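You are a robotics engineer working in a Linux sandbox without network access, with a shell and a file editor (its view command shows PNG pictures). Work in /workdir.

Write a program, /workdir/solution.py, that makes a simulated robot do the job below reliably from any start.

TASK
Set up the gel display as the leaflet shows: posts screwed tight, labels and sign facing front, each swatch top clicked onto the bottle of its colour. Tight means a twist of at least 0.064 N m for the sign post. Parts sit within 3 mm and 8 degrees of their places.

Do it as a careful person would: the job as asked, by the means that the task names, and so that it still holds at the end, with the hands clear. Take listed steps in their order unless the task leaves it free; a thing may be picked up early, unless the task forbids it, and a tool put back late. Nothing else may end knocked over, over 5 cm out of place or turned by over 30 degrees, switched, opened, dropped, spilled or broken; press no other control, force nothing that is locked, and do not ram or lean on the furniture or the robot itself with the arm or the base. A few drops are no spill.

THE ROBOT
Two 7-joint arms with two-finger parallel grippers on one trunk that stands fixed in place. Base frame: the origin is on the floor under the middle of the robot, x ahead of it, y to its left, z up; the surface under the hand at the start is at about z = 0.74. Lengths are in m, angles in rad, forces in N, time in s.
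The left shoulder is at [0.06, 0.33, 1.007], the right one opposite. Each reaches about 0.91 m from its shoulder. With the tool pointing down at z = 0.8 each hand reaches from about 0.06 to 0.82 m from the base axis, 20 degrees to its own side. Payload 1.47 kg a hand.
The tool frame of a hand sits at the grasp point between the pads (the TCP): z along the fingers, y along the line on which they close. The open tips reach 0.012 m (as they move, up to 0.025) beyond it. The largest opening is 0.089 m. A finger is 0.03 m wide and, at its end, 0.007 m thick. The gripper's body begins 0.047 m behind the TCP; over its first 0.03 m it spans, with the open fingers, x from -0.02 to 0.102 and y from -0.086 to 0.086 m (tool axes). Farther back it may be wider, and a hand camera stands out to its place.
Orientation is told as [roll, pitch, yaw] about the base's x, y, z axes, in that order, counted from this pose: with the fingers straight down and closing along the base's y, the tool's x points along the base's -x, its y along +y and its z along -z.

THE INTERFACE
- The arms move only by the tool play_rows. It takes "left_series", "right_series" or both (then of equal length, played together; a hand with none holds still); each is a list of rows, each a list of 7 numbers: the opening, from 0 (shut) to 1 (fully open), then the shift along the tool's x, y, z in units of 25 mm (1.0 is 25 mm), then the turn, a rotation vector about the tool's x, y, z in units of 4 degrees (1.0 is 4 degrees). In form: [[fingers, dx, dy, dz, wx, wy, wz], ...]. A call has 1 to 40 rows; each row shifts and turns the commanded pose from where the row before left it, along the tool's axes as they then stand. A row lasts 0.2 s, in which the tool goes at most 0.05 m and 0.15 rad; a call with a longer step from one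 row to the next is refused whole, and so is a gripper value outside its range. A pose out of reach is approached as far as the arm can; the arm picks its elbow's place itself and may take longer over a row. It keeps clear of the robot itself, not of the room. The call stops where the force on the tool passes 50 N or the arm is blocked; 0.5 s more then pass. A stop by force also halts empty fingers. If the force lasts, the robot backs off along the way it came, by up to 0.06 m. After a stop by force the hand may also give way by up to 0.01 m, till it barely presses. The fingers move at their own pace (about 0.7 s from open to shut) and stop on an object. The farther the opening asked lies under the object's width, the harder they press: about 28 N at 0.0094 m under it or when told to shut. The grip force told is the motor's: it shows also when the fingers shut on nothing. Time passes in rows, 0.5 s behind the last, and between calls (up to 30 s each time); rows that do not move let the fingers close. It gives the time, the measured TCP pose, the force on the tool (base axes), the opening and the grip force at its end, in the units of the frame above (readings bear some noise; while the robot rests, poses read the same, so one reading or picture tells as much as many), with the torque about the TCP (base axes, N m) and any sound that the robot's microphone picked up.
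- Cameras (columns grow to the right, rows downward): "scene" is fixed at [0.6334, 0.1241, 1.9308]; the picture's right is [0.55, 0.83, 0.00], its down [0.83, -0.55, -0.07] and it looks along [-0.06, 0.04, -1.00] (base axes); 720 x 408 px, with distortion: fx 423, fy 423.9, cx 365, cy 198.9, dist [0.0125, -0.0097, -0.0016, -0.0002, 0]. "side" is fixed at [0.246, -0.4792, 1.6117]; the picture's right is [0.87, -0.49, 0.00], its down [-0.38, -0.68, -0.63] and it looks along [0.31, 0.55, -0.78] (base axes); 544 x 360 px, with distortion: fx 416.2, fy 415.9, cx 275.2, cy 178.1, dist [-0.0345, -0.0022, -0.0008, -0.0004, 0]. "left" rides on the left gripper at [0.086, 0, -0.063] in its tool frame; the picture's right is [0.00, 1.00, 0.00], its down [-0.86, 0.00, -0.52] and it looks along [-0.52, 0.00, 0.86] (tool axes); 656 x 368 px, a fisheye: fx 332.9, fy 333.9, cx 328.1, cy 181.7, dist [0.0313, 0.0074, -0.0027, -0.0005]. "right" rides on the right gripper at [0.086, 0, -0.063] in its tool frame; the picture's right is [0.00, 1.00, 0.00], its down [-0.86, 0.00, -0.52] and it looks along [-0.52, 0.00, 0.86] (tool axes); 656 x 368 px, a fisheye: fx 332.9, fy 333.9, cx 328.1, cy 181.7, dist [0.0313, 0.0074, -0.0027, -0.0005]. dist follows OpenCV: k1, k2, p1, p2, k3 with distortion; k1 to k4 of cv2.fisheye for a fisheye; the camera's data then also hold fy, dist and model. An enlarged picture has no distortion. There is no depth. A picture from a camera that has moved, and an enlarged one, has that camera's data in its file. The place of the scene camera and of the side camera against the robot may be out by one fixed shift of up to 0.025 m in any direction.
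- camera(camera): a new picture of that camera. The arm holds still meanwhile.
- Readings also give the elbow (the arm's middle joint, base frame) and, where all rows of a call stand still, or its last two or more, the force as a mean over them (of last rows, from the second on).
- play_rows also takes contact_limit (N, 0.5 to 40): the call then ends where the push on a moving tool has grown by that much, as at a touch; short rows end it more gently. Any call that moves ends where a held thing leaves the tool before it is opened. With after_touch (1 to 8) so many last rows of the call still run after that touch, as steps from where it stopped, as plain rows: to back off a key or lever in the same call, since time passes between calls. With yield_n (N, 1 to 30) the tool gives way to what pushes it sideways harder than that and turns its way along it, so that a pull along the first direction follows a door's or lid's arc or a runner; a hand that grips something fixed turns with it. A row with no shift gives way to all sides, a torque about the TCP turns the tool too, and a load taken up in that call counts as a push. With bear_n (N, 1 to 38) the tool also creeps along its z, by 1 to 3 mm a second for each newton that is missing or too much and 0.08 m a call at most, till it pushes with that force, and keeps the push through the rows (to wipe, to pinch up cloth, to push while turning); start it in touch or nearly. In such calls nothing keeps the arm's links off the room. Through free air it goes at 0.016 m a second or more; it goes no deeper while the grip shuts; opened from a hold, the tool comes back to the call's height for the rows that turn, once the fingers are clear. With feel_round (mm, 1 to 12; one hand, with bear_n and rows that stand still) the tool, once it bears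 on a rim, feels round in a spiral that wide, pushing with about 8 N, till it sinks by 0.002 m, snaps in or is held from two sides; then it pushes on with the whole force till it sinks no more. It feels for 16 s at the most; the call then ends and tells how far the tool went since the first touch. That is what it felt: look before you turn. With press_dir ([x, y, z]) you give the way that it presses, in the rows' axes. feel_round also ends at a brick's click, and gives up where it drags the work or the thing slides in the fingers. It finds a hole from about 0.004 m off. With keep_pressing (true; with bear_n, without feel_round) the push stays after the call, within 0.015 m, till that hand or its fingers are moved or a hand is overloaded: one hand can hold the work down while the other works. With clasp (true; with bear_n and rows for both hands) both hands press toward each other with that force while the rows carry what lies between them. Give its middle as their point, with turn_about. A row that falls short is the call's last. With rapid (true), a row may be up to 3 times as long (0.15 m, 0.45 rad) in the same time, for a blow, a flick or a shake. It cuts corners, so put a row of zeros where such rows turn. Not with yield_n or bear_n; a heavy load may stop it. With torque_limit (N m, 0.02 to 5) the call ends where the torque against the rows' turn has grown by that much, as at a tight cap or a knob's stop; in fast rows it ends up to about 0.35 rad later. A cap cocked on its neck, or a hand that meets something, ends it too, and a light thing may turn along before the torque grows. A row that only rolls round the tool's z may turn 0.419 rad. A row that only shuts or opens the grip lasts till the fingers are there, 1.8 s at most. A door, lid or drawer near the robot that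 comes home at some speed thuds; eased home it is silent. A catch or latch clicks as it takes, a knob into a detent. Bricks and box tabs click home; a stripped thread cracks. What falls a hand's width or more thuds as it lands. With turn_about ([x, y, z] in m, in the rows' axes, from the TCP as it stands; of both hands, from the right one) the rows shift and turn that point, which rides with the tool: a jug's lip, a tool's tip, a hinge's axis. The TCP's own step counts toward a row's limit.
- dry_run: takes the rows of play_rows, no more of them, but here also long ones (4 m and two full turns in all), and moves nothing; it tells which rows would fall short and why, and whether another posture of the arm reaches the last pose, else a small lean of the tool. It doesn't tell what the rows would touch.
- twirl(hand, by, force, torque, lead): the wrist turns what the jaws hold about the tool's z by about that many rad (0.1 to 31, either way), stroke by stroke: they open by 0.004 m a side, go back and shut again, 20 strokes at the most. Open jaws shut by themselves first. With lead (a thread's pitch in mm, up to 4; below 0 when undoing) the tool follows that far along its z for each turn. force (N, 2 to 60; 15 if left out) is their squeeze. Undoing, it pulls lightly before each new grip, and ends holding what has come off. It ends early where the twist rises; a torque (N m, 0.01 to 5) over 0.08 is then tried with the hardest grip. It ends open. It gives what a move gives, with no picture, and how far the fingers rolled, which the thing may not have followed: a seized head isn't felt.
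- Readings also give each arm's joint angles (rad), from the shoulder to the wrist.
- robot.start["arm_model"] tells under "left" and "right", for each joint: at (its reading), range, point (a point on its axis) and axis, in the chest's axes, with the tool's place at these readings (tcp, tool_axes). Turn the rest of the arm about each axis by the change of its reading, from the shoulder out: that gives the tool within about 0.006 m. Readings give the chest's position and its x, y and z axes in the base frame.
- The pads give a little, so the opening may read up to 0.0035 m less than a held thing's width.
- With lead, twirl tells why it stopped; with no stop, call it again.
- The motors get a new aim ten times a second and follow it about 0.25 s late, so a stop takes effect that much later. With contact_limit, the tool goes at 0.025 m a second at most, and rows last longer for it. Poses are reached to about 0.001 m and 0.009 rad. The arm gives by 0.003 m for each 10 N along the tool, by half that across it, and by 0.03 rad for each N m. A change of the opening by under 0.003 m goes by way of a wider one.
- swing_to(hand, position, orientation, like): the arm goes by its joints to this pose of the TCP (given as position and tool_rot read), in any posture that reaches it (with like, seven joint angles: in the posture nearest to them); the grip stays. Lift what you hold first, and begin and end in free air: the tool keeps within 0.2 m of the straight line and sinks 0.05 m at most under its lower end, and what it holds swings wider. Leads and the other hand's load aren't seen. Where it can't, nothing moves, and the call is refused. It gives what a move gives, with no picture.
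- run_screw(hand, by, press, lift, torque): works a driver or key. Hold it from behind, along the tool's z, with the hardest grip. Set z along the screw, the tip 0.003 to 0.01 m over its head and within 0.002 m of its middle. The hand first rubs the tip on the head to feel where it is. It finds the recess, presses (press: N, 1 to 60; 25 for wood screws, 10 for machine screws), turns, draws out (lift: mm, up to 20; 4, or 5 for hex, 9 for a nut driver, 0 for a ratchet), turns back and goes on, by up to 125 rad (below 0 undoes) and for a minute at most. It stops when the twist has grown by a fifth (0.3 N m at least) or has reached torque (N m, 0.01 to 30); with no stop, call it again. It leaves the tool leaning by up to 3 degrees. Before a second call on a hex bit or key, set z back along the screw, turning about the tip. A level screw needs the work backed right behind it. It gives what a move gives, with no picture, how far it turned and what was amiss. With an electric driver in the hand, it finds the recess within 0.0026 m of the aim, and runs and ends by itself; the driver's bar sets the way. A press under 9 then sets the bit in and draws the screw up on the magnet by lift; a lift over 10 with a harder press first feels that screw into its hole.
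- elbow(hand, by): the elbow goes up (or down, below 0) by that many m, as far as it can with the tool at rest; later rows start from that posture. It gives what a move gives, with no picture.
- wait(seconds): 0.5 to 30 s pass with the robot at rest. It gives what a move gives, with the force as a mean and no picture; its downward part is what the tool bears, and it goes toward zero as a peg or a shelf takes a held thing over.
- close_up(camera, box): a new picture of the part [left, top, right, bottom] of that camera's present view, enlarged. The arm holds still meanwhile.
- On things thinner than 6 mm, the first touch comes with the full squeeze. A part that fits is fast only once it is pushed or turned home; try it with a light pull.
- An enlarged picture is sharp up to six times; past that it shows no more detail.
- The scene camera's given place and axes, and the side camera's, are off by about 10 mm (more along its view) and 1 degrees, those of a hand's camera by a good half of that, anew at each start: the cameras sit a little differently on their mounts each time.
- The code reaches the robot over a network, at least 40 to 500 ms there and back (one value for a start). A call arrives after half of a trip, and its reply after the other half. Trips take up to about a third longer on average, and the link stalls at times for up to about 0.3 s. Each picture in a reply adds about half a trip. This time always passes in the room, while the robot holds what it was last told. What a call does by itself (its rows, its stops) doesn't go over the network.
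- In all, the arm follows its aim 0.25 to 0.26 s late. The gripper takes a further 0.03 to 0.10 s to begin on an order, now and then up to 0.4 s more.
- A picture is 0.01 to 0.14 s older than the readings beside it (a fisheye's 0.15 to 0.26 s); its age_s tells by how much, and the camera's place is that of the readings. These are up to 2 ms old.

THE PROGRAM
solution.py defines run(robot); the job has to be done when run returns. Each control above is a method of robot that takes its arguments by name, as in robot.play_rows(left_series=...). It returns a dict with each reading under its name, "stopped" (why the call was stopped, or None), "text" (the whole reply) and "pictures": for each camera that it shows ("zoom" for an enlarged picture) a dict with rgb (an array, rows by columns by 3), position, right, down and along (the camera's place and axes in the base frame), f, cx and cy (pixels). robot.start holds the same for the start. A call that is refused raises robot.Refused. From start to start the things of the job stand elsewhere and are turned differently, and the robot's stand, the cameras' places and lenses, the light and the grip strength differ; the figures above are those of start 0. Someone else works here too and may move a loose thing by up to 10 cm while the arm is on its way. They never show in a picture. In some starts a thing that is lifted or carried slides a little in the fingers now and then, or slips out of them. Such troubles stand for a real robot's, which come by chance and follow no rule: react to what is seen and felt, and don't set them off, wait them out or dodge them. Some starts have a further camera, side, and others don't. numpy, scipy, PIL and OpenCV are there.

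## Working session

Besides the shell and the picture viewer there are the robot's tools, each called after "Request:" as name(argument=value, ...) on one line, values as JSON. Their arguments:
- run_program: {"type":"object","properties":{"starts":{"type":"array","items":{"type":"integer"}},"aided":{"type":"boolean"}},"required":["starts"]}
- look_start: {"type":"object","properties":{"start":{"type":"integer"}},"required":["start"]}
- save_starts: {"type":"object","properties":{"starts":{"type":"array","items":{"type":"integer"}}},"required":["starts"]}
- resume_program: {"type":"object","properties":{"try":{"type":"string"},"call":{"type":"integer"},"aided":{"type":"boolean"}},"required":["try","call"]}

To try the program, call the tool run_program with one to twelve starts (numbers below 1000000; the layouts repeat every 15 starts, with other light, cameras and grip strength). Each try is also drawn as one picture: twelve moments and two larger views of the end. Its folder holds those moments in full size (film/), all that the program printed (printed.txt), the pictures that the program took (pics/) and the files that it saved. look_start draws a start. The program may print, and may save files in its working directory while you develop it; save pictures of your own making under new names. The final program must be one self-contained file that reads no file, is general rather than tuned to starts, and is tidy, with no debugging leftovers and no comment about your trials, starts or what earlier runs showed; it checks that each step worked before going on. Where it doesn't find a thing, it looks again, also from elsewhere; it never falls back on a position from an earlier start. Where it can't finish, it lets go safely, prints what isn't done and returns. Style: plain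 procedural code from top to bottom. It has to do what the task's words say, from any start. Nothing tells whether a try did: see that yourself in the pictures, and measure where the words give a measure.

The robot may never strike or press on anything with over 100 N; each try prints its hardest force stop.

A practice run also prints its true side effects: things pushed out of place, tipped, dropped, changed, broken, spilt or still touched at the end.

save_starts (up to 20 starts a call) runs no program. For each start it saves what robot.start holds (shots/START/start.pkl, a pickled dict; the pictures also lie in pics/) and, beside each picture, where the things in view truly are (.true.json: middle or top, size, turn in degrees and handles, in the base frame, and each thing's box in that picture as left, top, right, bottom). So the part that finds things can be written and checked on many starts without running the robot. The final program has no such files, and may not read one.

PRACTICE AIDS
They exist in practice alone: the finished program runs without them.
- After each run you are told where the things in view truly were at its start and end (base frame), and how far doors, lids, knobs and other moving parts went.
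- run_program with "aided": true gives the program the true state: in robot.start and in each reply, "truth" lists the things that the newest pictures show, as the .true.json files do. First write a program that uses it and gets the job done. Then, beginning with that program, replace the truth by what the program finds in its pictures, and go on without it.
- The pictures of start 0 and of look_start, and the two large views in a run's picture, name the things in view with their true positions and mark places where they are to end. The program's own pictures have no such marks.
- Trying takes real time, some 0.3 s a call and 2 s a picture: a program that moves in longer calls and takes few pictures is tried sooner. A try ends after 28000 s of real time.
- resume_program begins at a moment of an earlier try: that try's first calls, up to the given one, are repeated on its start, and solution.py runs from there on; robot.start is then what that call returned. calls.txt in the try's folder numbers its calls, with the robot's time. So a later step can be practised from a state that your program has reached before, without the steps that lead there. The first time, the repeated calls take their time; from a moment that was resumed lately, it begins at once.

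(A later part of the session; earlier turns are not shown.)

```bash
cd /workdir; cat s3_motion.py
```

```text
# ---------------------------------------------------------------- the robot

HANDS = ('left', 'right')
SIDE = {'left': 1, 'right': -1}
SHOULDER = {hand: np.array([0.06, 0.33 * SIDE[hand], 1.007]) for hand in HANDS}
DOWN = np.diag([-1.0, 1.0, -1.0])
MOUNT = pose((0.086, 0, -0.063), (0, -0.542, 0)) @ pose(turn=(0, 0, np.pi / 2))
FULL_OPENING = 0.0885
FULL_STRETCH = 0.632
FULL_ROLL = 2.7

ARMS = {}     # hand: its pose, opening, camera error and load
PARTS = {}    # name: pose of each thing that stands somewhere


class Setback(Exception):
    """A step did not go as it should."""


def kind_of(name):
    return name.split()[-1]


@functools.cache
def gripper(width):
    """The solids of a hand in its tool frame, for an opening in whole mm; the first two are its camera."""
    half = width / 2
    tip = np.interp(width, (22, 44, 66, 89), (25, 23, 19, 12))
    apex_y, apex_z = np.interp(width, (0, 22, 89), (52, 62, 86)), np.interp(width, (0, 22, 89), (-40, -45, -70))
    solids = [block(None, (72, 111), (-15, 15), (-102, -56)), block(None, (30, 95), (-15, 15), (-135, -95)),
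              solid(None, oblong(25, 52, -45), oblong(38, 52, -152)), rod(None, 46, -300, -152),
              block(None, (-58, -25), (-20, 20), (-122, -78))]
    for s in (-1, 1):
        link = ((half, tip - 43), (half + 18, tip - 38), (apex_y, apex_z), (apex_y - 5, apex_z - 15), (30, -100))
        solids += [block(None, (-15.5, 15.5), (s * half, s * (half + 7)), (tip - 43, tip)),
                   block(None, (-9, 9), (s * half, s * (half + 14)), (tip - 55, tip - 10)),
                   solid(None, np.array([(x, s * y, z) for x in (-9, 9) for y, z in link]) * MM)]
    return solids


def hand_solids(T, width, load=None):
    solids = placed(gripper(int(round(width / MM))), T)
    return solids + placed(SHAPES[kind_of(load['name'])]['solids'], T @ load['pose']) if load else solids


def solids_of(name):
    return placed(SHAPES[kind_of(name)]['solids'], PARTS[name])


def box_of(name, T=None):
    """The corners of the box round a thing, where it is or at another pose."""
    corners = np.vstack([body['corners'] for body in SHAPES[kind_of(name)]['solids']])
    return apply(PARTS[name] if T is None else T, list(itertools.product(*zip(corners.min(0), corners.max(0)))))


def surroundings(*but):
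    """The solids of all that stands on the table, but for the named things."""
    return [body for name in PARTS if name not in but for body in solids_of(name)]


def obstacles(hand, *but):
    other = ARMS[other_hand(hand)]
    return surroundings(*but) + hand_solids(other['pose'], other['width'], other['load'])


def other_hand(hand):
    return HANDS[hand == 'left']


def lowest(solids):
    return min(body['corners'][:, 2].min() for body in solids)


def outward(hand, position, axis):
    """The way across the tool's axis that leads from the shoulder, and how far the arm is stretched."""
    wrist = position - 0.247 * axis - SHOULDER[hand]
    across = wrist - (wrist @ axis) * axis
    return unit(across), np.hypot(norm(across) - 0.076, wrist @ axis)


def roll_of(hand, T):
    """The last joint's angle, as the turn of the tool's x away from the outward way."""
    way = outward(hand, T[:3, 3], T[:3, 2])[0]
    return np.arctan2(-way @ T[:3, 1], way @ T[:3, 0])


def tool_pose(hand, position, axis, roll):
    axis = unit(np.array(axis, float))
    way = outward(hand, np.array(position, float), axis)[0]
    T = pose(position)
    T[:3, :3] = np.c_[way, np.cross(axis, way), axis]
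    return T @ pose(turn=(0, 0, roll))


def reachable(hand, T):
    wrist = T[:3, 3] - 0.247 * T[:3, 2]
    return (outward(hand, T[:3, 3], T[:3, 2])[1] < FULL_STRETCH and abs(roll_of(hand, T)) < FULL_ROLL
            and wrist[0] > 0.18 and norm((wrist - SHOULDER[hand])[:2]) > 0.24 and abs(wrist[1]) < 0.72)


def note(reply):
    for hand in HANDS:
        T = pose(reply[hand + '_position'])
        T[:3, :3] = Rotation.from_euler('xyz', reply[hand + '_tool_rot']).as_matrix() @ DOWN
        ARMS[hand].update(pose=T, width=reply[hand + '_width'], joints=reply[hand + '_joint angles'])
    return reply


def rows_between(A, B, step, turn=0.13):
    """Rows of play_rows, without the opening, that lead straight from one pose to another."""
    spin, shift = turn_of(inv(A) @ B), B[:3, 3] - A[:3, 3]
    count = max(1, int(np.ceil(max(norm(shift) / step, norm(spin) / turn))))
    return [np.r_[shift @ (A @ pose(turn=spin * k / count))[:3, :3] / 0.025, spin / np.radians(4)] / count
            for k in range(count)]


def still(count):
    return [np.zeros(6)] * count


def play(robot, hand, rows, **options):
    rows = [[ARMS[hand]['opening'], *map(float, row)] for row in rows]
    for first in range(0, len(rows), 40):
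        reply = note(robot.play_rows(**{hand + '_series': rows[first:first + 40]}, **options))
        if reply['stopped']:
            break
    return reply


def move(robot, hand, rows):
    """Plays rows through free air."""
    reply = play(robot, hand, rows + still(2))
    if reply['stopped']:
        raise Setback(f"the {hand} hand was stopped: {reply['stopped']}")
    return reply


def line(robot, hand, goal, step=0.015):
    return move(robot, hand, rows_between(ARMS[hand]['pose'], goal, step, 0.07))


def open_to(robot, hand, width):
    ARMS[hand]['opening'] = float(min(1.0, width / FULL_OPENING))
    return play(robot, hand, still(3))


def leg(hand, A, B):
    """Poses from A to B that stay within reach and don't wind up the last joint."""
    ends = [np.r_[T[:3, 3], T[:3, 2], roll_of(hand, T)] for T in (A, B)]
    change = ends[1] - ends[0]
    sweep = abs(change[6]) + norm(change[3:6]) + 3 * norm(change[:2])
    poses = []
    for k in np.linspace(0, 1, 2 + int(max(norm(change[:3]) / 0.03, sweep / 0.13))):
        position, axis, roll = np.split(ends[0] + k * change, (3, 6))
        while outward(hand, position, unit(axis))[1] > FULL_STRETCH + 0.003:
            position = position + 0.003 * unit((SHOULDER[hand] - position) * (1, 1, 0))
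        poses.append(tool_pose(hand, position, axis, roll[0]))
    return poses


def route(hand, goal):
    """The lowest way up, across and down to the goal on which hand and load keep clear."""
    arm = ARMS[hand]
    start, around = arm['pose'], obstacles(hand)

    def clear(poses, margin, floor):
        for T in poses:
            solids = hand_solids(T, arm['width'], arm['load'])
            if lowest(solids) < floor or gap(solids, around, margin) < margin:
                return False
        return True

    slack = min(2 * MM, gap(hand_solids(start, arm['width'], arm['load']), around) - MM)
    floor = TABLE_Z + (0.085 if norm((goal - start)[:2, 3]) > 0.03 else 0.01)
    for height in np.arange(max(start[2, 3], goal[2, 3]), 1.25, 0.02):
        up, down = (shifted(T, UP * (height - T[2, 3])) for T in (start, goal))
        rise, cross, sink = leg(hand, start, up), leg(hand, up, down), leg(hand, down, goal)
        if clear(cross, 0.015, floor) and clear(rise[1:], slack, TABLE_Z) and clear(sink[:-1], 2 * MM, TABLE_Z):
            return rise, cross, sink
    raise Setback(f'no free way for the {hand} hand')


def posture_for(hand, T):
    """Joint angles near those that reach a pose with the elbow up and the wrist unwound."""
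    way = T[:3, 3] - 0.247 * T[:3, 2] - SHOULDER[hand]
    return np.array([-SIDE[hand] * np.arctan2(way[1], way[0]), -0.4, 0, 2.1, 0, 1.4, -SIDE[hand] * roll_of(hand, T)])


def astray(hand):
    """How far the elbow has wandered sideways, told by the last joint."""
    return abs(ARMS[hand]['joints'][6] - posture_for(hand, ARMS[hand]['pose'])[6])


def travel(robot, hand, goal):
    """Takes the hand to a pose in free air, over whatever stands between."""
    if astray(hand) > 0.35:
        note(robot.elbow(hand=hand, by=0.3))
    rows, here = [], ARMS[hand]['pose']
    for poses, step in zip(route(hand, goal), (0.02, 0.04, 0.02)):
        for T in poses:
            if norm(T - here).max() > 1e-6:
                rows += rows_between(here, T, step, 0.145)
                here = T
        rows += still(1 if rows else 0)
    move(robot, hand, rows)
    shift, turn = apart(ARMS[hand]['pose'], goal)
    if shift > 0.012 or turn > 0.08:
        raise Setback(f'the {hand} hand did not get to its place')


def swing(robot, hand, goal):
    """Takes the empty hand to a pose by its joints."""
    angles = Rotation.from_matrix(goal[:3, :3] @ DOWN).as_euler('xyz')
    note(robot.swing_to(hand=hand, position=goal[:3, 3].tolist(), orientation=angles.tolist(),
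                        like=posture_for(hand, goal).tolist()))


def rest_pose(hand):
    return tool_pose(hand, (0.23, 0.56 * SIDE[hand], 1.02), -UP, 0.0)


def rest(robot, hand):
    """Takes the hand out of the way of the work and of the scene camera."""
    if apart(ARMS[hand]['pose'], rest_pose(hand))[0] > 0.02:
        travel(robot, hand, rest_pose(hand))
        if abs(ARMS[hand]['joints'][2]) > 0.8:
            swing(robot, hand, rest_pose(hand))


# ---------------------------------------------------------------- taking pictures


def raw_pixels(lens, points):
    """Where points, given in a camera's frame, lie in its plain picture."""
    K = np.array([[lens['f'], 0, lens['cx']], [0, lens.get('fy', lens['f']), lens['cy']], [0, 0, 1.0]])
    points = np.maximum(points, (-9, -9, 0.005))[:, None]
    model = cv2.fisheye if lens.get('model') == 'fisheye' else cv2
    return model.projectPoints(points, np.zeros(3), np.zeros(3), K, np.array(lens.get('dist', np.zeros(5)), float))[0][:, 0]


def close_up(robot, camera, box):
    picture = robot.close_up(camera=camera, box=[int(v) for v in box])['pictures']['zoom']
    return {'rgb': picture['rgb'].astype(np.float32) / 255, 'f': picture['f'], 'screens': [],
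            'centre': np.array([picture['cx'], picture['cy']]), 'given': camera_pose(picture)}


def look(robot, hand, points, border=0.01):
    """An enlarged picture of these points by a hand's camera, from where the hand is."""
    arm, lens = ARMS[hand], robot.start['pictures'][hand]
    seen = apply(inv(arm['pose'] @ MOUNT @ arm['error']), points)
    uv, size = raw_pixels(lens, seen), np.array(lens['rgb'].shape[1::-1])
    half = np.maximum(np.ptp(uv, axis=0) / 2 + border * lens['f'] / norm(seen).min(), 55)
    half = np.minimum(half, (0.36 * size[0], size[1] / 2))
    middle = np.clip((uv.min(0) + uv.max(0)) / 2, half, size - half)
    view = close_up(robot, hand, np.r_[middle - half, middle + half])
    arm['pose'] = view['given'] @ inv(MOUNT)
    view['pose'] = view['given'] @ arm['error']
    other = ARMS[other_hand(hand)]
    view['screens'] = hand_solids(arm['pose'], arm['width'])[2:] + hand_solids(other['pose'], other['width'])
    view['grey'] = arm['grey']
    return view


def viewpoint(hand, points, distance, slant, bearing=None, roll=None, but=()):
    """A tool pose from which the hand's camera sees the points.

    It wants the camera at this distance and slant from the upright, and where given at this
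    bearing from the points and with this roll of the last joint, and settles for the nearest.
    """
    arm, target = ARMS[hand], (points.min(0) + points.max(0)) / 2
    away = unit((target - SHOULDER[hand]) * (1, 1, 0))
    rolls = np.linspace(-2.6, 2.6, 21)
    options = list(itertools.product((0, 0.25, 0.5, 0.75), rolls))
    turns = np.array([tool_pose(hand, target, np.sin(tilt) * away - np.cos(tilt) * UP, r) for tilt, r in options])
    tilts, rolled = np.array(options).T
    own_cost = 2 * tilts + (0.12 * abs(rolled - roll_of(hand, arm['pose'])) if roll is None else 1.5 * abs(rolled - roll))
    candidates = []
    for b, more, far in itertools.product(np.arange(24) * np.pi / 12, (0, 0.25), (1, 1.4)):
        b += bearing or 0
        ray = np.array([np.sin(slant + more) * np.cos(b), np.sin(slant + more) * np.sin(b), np.cos(slant + more)])
        eye = target + far * distance * ray
        seen = -ray @ (turns @ MOUNT)[:, :3, :3]
        cost = own_cost + 2 * np.arccos(seen[:, 2]) + 3 * more + 2 * (far - 1)
        cost += 0 if bearing is None else 2 * abs(wrap(b - bearing))
        fits = (abs(seen[:, 0]) < 0.7 * seen[:, 2]) & (abs(seen[:, 1]) < 0.4 * seen[:, 2])
        candidates += [(cost[k], k, eye) for k in np.flatnonzero(fits)]
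    around, screens, best = obstacles(hand), surroundings(*but), (0, None)
    for _, k, eye in sorted(candidates, key=lambda c: c[0]):
        T = shifted(turns[k], eye - (turns[k] @ MOUNT)[:3, 3])
        if not reachable(hand, T):
            continue
        solids = hand_solids(T, arm['width'])
        if lowest(solids) < TABLE_Z + 0.04 or gap(solids, around) < 0.02:
            continue
        seen = apply(inv(T @ MOUNT), points)
        framed = (abs(seen[:, :2]) < seen[:, 2:] * (1.1, 0.56)).all(1)
        share = np.mean(framed & ~hidden(eye, points, solids[2:] + screens))
        if share > 0.85:
            return T
        if share > best[0] + 0.05:
            best = (share, T)
    if best[1] is None:
        raise Setback(f'no place to look from for the {hand} hand')
    return best[1]
```

```bash
cd /workdir; cat s4_find.py
```

```text
# ---------------------------------------------------------------- finding the parts

BACK_ROW = ('red', 'orange', 'yellow', 'green')
FRONT_ROW = ('teal', 'blue', 'purple', 'pink')
POSTS = ('first post', 'second post')
THINGS = ('leaflet', 'plinth', 'riser', 'holder', 'sign', *POSTS,
          *(f'{colour} {kind}' for kind in ('bottle', 'top') for colour in BACK_ROW + FRONT_ROW))
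TABLE_MIDDLE = np.array([0.66, 0.08, TABLE_Z])

SCENE = {'error': np.eye(4)}    # what takes the scene camera's given pose to its true one
FITTED = []                     # the parts that are in their places


def colour_of(name):
    paint = SHAPES[kind_of(name)]['solids'][0]['paint']
    return name.split()[0] if kind_of(name) in ('bottle', 'top') else paint


def table_grey(view):
    """The colour of the table in a picture that shows much of it."""
    rgb = chart([view], TABLE_MIDDLE, 0.4, 0.01)
    rgb = rgb[0]['rgb'][rgb[1]]
    return np.median(rgb[np.ptp(rgb, axis=1) < 0.2 * rgb.max(1)], 0)


def support(position, but):
    """The height of what lies under a place."""
    heights = [TABLE_Z]
    for name in {'holder', 'plinth', 'riser'}.intersection(PARTS) - {but}:
        body = solids_of(name)[0]
        top = body['corners'][:, 2].max()
        if (body['planes'] @ (*position[:2], top - 2 * MM, 1)).max() < 0:
            heights.append(top)
    return max(heights)


def postures(name, position):
    """The poses in which a thing may stand at a place."""
    kind = kind_of(name)
    yaws = {'leaflet': range(-111, -68, 3), 'bottle': range(-135, -45, 15), 'top': (0, 90), 'post': (0,),
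            'sign': range(0, 360, 4)}.get(kind, range(0, 180, 4))
    z = TABLE_Z if kind in ('leaflet', 'holder', 'plinth') else support(position, name)
    middle = SHAPES[kind]['solids'][0]['middle'] * (1, 1, 0)
    return [standing(*position[:2], np.radians(yaw), z) @ pose(-middle) for yaw in yaws]


def lookalikes(name):
    """The solids of the known things that could be taken for this one, or hide it."""
    alike = [other for other in PARTS if other != name and
             (other in ('leaflet', 'sign') or colour_of(other) == colour_of(name))]
    return [body for other in alike for body in solids_of(other)]


def sightings(views, name):
    """The places on the table that show most of a thing's paint."""
    cell, radius = 3 * MM, SHAPES[kind_of(name)]['solids'][0]['radius']
    flat, known = chart(views, TABLE_MIDDLE + 0.02 * UP, 0.66, cell)
    table = np.uint8(known & painted(flat['rgb'] / flat['grey'], 'grey'))
    _, regions, sizes, _ = cv2.connectedComponentsWithStats(cv2.morphologyEx(table, cv2.MORPH_OPEN, np.ones((7, 7))))
    table = np.pad(np.uint8(regions == np.argmax(np.r_[0, sizes[1:, cv2.CC_STAT_AREA]])), 40)
    table = cv2.morphologyEx(table, cv2.MORPH_CLOSE, np.ones((61, 61)))[40:-40, 40:-40]
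    amount = np.float32(known & table & painted(flat['rgb'] / flat['grey'], colour_of(name)))
    for screen in lookalikes(name) + flat['screens']:
        fill(amount, flat, screen['corners'], 0)
    amount = cv2.GaussianBlur(amount, (0, 0), min(radius / 2.5, 0.04) / cell)
    v, u = np.indices(amount.shape) - len(amount) // 2
    places = TABLE_MIDDLE + np.stack([u, -v, 0 * u], -1) * cell
    amount[(places[..., 0] < 0.2) | (places[..., 0] > 1.1) | (places[..., 1] < -0.52)] = 0
    found = []
    while len(found) < 4 and amount.max() > 0.01:
        found.append(places[np.unravel_index(amount.argmax(), amount.shape)])
        amount[norm(places - found[-1]) < max(radius, 0.03)] = 0
    return found


def search(views, name):
    """Looks for a thing all over the table. Gives its pose, or None."""
    kind, body = kind_of(name), SHAPES[kind_of(name)]['solids'][0]
    best = (None, 0)
    for place in sightings(views, name):
        for reach in (max(0.6 * body['radius'], 0.03), 0.025):
            T, area, share = match(views, kind, colour_of(name), postures(name, place), reach, lookalikes(name))
            place = apply(T, body['middle'])
        if body['radius'] > 0.1:
            fits = [refine(kind, views, T @ pose(turn=(0, 0, turn)), (0.01, 0.01, 0, 0, 0, 0.05), 0.015, surroundings(name))
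                    for turn in ((0, np.pi) if kind == 'plinth' else (0,))]
            T, share = max(fits, key=lambda fit: fit[1])
            area *= share ** 3
        if area > best[1] and share > (0.5 if body['radius'] > 0.1 else 0.1):
            best = T, area
    return best[0]


def overview(robot):
    """The scene camera's picture of the table, with both hands out of the way."""
    for hand in HANDS:
        rest(robot, hand)
    size = np.array(robot.start['pictures']['scene']['rgb'].shape[1::-1])
    tiles = [close_up(robot, 'scene', np.r_[size * corner, size * corner + size * 0.53])
             for corner in itertools.product((0, 0.47), repeat=2)]
    view = chart([dict(tile, pose=tile['given']) for tile in tiles], TABLE_MIDDLE, 0.72, 1.3 * MM)[0]
    view.update(given=view['pose'], pose=SCENE['error'] @ view['pose'])
    view['grey'] = table_grey(view)
    return view


def find_all(view, names):
    for name in names:
        PARTS.pop(name, None)
    for name in names:
        T = search([view], name)
        if T is not None:
            PARTS[name] = T


def tie_scene(view, seen_at):
    """Corrects the scene camera's place, so that the plinth which it saw lies where the hands found it."""
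    middle = pose(PARTS['plinth'][:3, 3])
    rough = PARTS['plinth'] @ inv(seen_at) @ view['pose'] @ inv(view['given'])

    def error(p):
        return middle @ pose(p[:3], p[3:]) @ inv(middle) @ rough

    p, _ = align(SHAPES['plinth'], [view], lambda p, _: inv(error(p) @ view['given']) @ PARTS['plinth'],
                 (0.01, 0.01, 0.02, 0.005, 0.005, 0.01), 0.008, surroundings('plinth'))
    SCENE['error'] = error(p)
    view['pose'] = SCENE['error'] @ view['given']


def relocate(name, T):
    """Notes a thing's new pose; what is fitted to the plinth goes with it."""
    if name == 'plinth':
        for fitted in FITTED:
            PARTS[fitted] = T @ inv(PARTS['plinth']) @ PARTS[fitted]
    PARTS[name] = T


def look_at(robot, hand, name, distance, slant, border=0.01, **wishes):
    travel(robot, hand, viewpoint(hand, box_of(name), distance, slant, but=[name], **wishes))
    return look(robot, hand, box_of(name), border)


def calibrate(robot, hand):
    """Finds how the hand's camera sits on its mount, and the plinth's pose, from five sides."""
    rest(robot, other_hand(hand))
    views = [look_at(robot, hand, 'plinth', distance, slant, 0.02, roll=roll) for roll, distance, slant in
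             ((-2.2, 0.25, 0.55), (-1.1, 0.32, 0.85), (0, 0.25, 0.3), (1.1, 0.22, 0.85), (2.2, 0.3, 0.55))]
    p, share = align(SHAPES['plinth'], views,
                     lambda p, view: inv(view['pose'] @ pose(p[:3], p[3:6])) @ PARTS['plinth'] @ standing(*p[6:], 0),
                     (0.006, 0.006, 0.012, 0.012, 0.012, 0.012, 0.02, 0.02, 0.1), 0.02, surroundings('plinth'))
    if share < 0.6:
        raise Setback(f'the {hand} camera could not be set on the plinth')
    ARMS[hand]['error'] = ARMS[hand]['error'] @ pose(p[:3], p[3:6])
    ARMS[hand]['grey'] = np.median([table_grey(view) for view in views], 0)
    relocate('plinth', PARTS['plinth'] @ standing(*p[6:], 0))


def get_bearings(robot):
    """Finds all things, and brings the three cameras to agree."""
    scene = overview(robot)
    find_all(scene, ('leaflet', 'plinth'))
    if 'plinth' not in PARTS:
        raise Setback('the plinth was not seen')
    seen_at = PARTS['plinth']
    view = look_at(robot, 'left', 'plinth', 0.36, 0.4, 0.06)
    find_all(dict(view, grey=table_grey(view)), ['plinth'])
    if 'plinth' not in PARTS:
        raise Setback('the plinth was not seen from near by')
    tie_scene(scene, seen_at)
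    find_all(scene, THINGS)
    seen_at = PARTS['plinth']
    for hand in HANDS:
        calibrate(robot, hand)
    tie_scene(scene, seen_at)
    find_all(scene, [name for name in THINGS if name != 'plinth'])


def label_side(views, T, screens):
    """A bottle's pose turned so that its front is the face on which writing shows, or None."""
    patch = np.array([[(x, -15.4, z) for x in np.linspace(-8.5, 8.5, 35)] for z in np.linspace(15, 30, 31)]) * MM
    best = (0.05, None)
    for view, quarter in itertools.product(views, range(4)):
        turned, eye = T @ pose(turn=(0, 0, quarter * np.pi / 2)), view['pose'][:3, 3]
        points = apply(turned, patch)
        facing = unit(points.mean((0, 1)) - eye) @ turned[:3, 1]
        if facing > 0.25 and hidden(eye, points.reshape(-1, 3), screens + view['screens']).mean() < 0.2:
            rgb = sample(cv2.GaussianBlur(view['rgb'], (0, 0), 1), project(view, points)) / view['grey']
            light = rgb.mean(2)
            writing = np.mean(abs(light - cv2.GaussianBlur(light, (0, 0), 3))) / light.mean()
            if writing > best[0] and np.mean(np.ptp(rgb, axis=2) < 0.25 * rgb.max(2)) > 0.7:
                best = (writing, turned)
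    return best[1]


def nail_side(views, T, screens):
    """A top's pose turned so that its nail fits the pictures, or None where that is in doubt."""
    fits = [refine('top', views, T @ pose(turn=(0, 0, turn)), (MM, MM, 0, 0, 0, 0.3), 2 * MM, screens)
            for turn in np.arange(10) * np.pi / 5]
    best, share = max(fits, key=lambda fit: fit[1])
    rival = max(other for turned, other in fits if apart(turned, best)[1] > 0.3)
    return best if len(views) > 1 and share > rival + 0.06 else None


def inspect(robot, hand, name):
    """Measures a loose part from near by, from as many sides as it takes."""
    kind, screens = kind_of(name), surroundings(name)
    distance, slant = {'bottle': (0.17, 0.7), 'top': (0.16, 0.85), 'post': (0.26, 0.9)}.get(kind, (0.27, 0.7))
    front = yaw_of(PARTS[name]) - np.pi / 2 if kind in ('bottle', 'sign') else -2.2 * SIDE[hand]
    views = []
    for turn in (0, np.pi / 2, np.pi, -np.pi / 2):
        views.append(look_at(robot, hand, name, distance, slant, 0.01 if views else 0.025, bearing=front + turn * SIDE[hand]))
        T = PARTS[name]
        if len(views) == 1:
            poses = [T @ pose(turn=(0, 0, yaw)) for yaw in (np.arange(6) * np.pi / 12 if kind == 'bottle' else (0,))]
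            T = match(views, kind, colour_of(name), poses, 0.025, lookalikes(name))[0]
        spin = {'bottle': 0.2, 'riser': 0.03, 'sign': 0.03}.get(kind, 0)
        T, share = refine(kind, views, T, (3 * MM, 3 * MM, 0, 0, 0, spin), 4 * MM, screens)
        if share < 0.45:
            raise Setback(f'the {name} is not where it was seen')
        PARTS[name] = T
        if kind in ('bottle', 'top'):
            T = (label_side if kind == 'bottle' else nail_side)(views, T, screens)
        if T is not None:
            PARTS[name] = refine(kind, views, T, (MM, MM, 0, 0, 0, spin), 1.5 * MM, screens)[0]
            return
    raise Setback(f'the front of the {name} was not made out')
```

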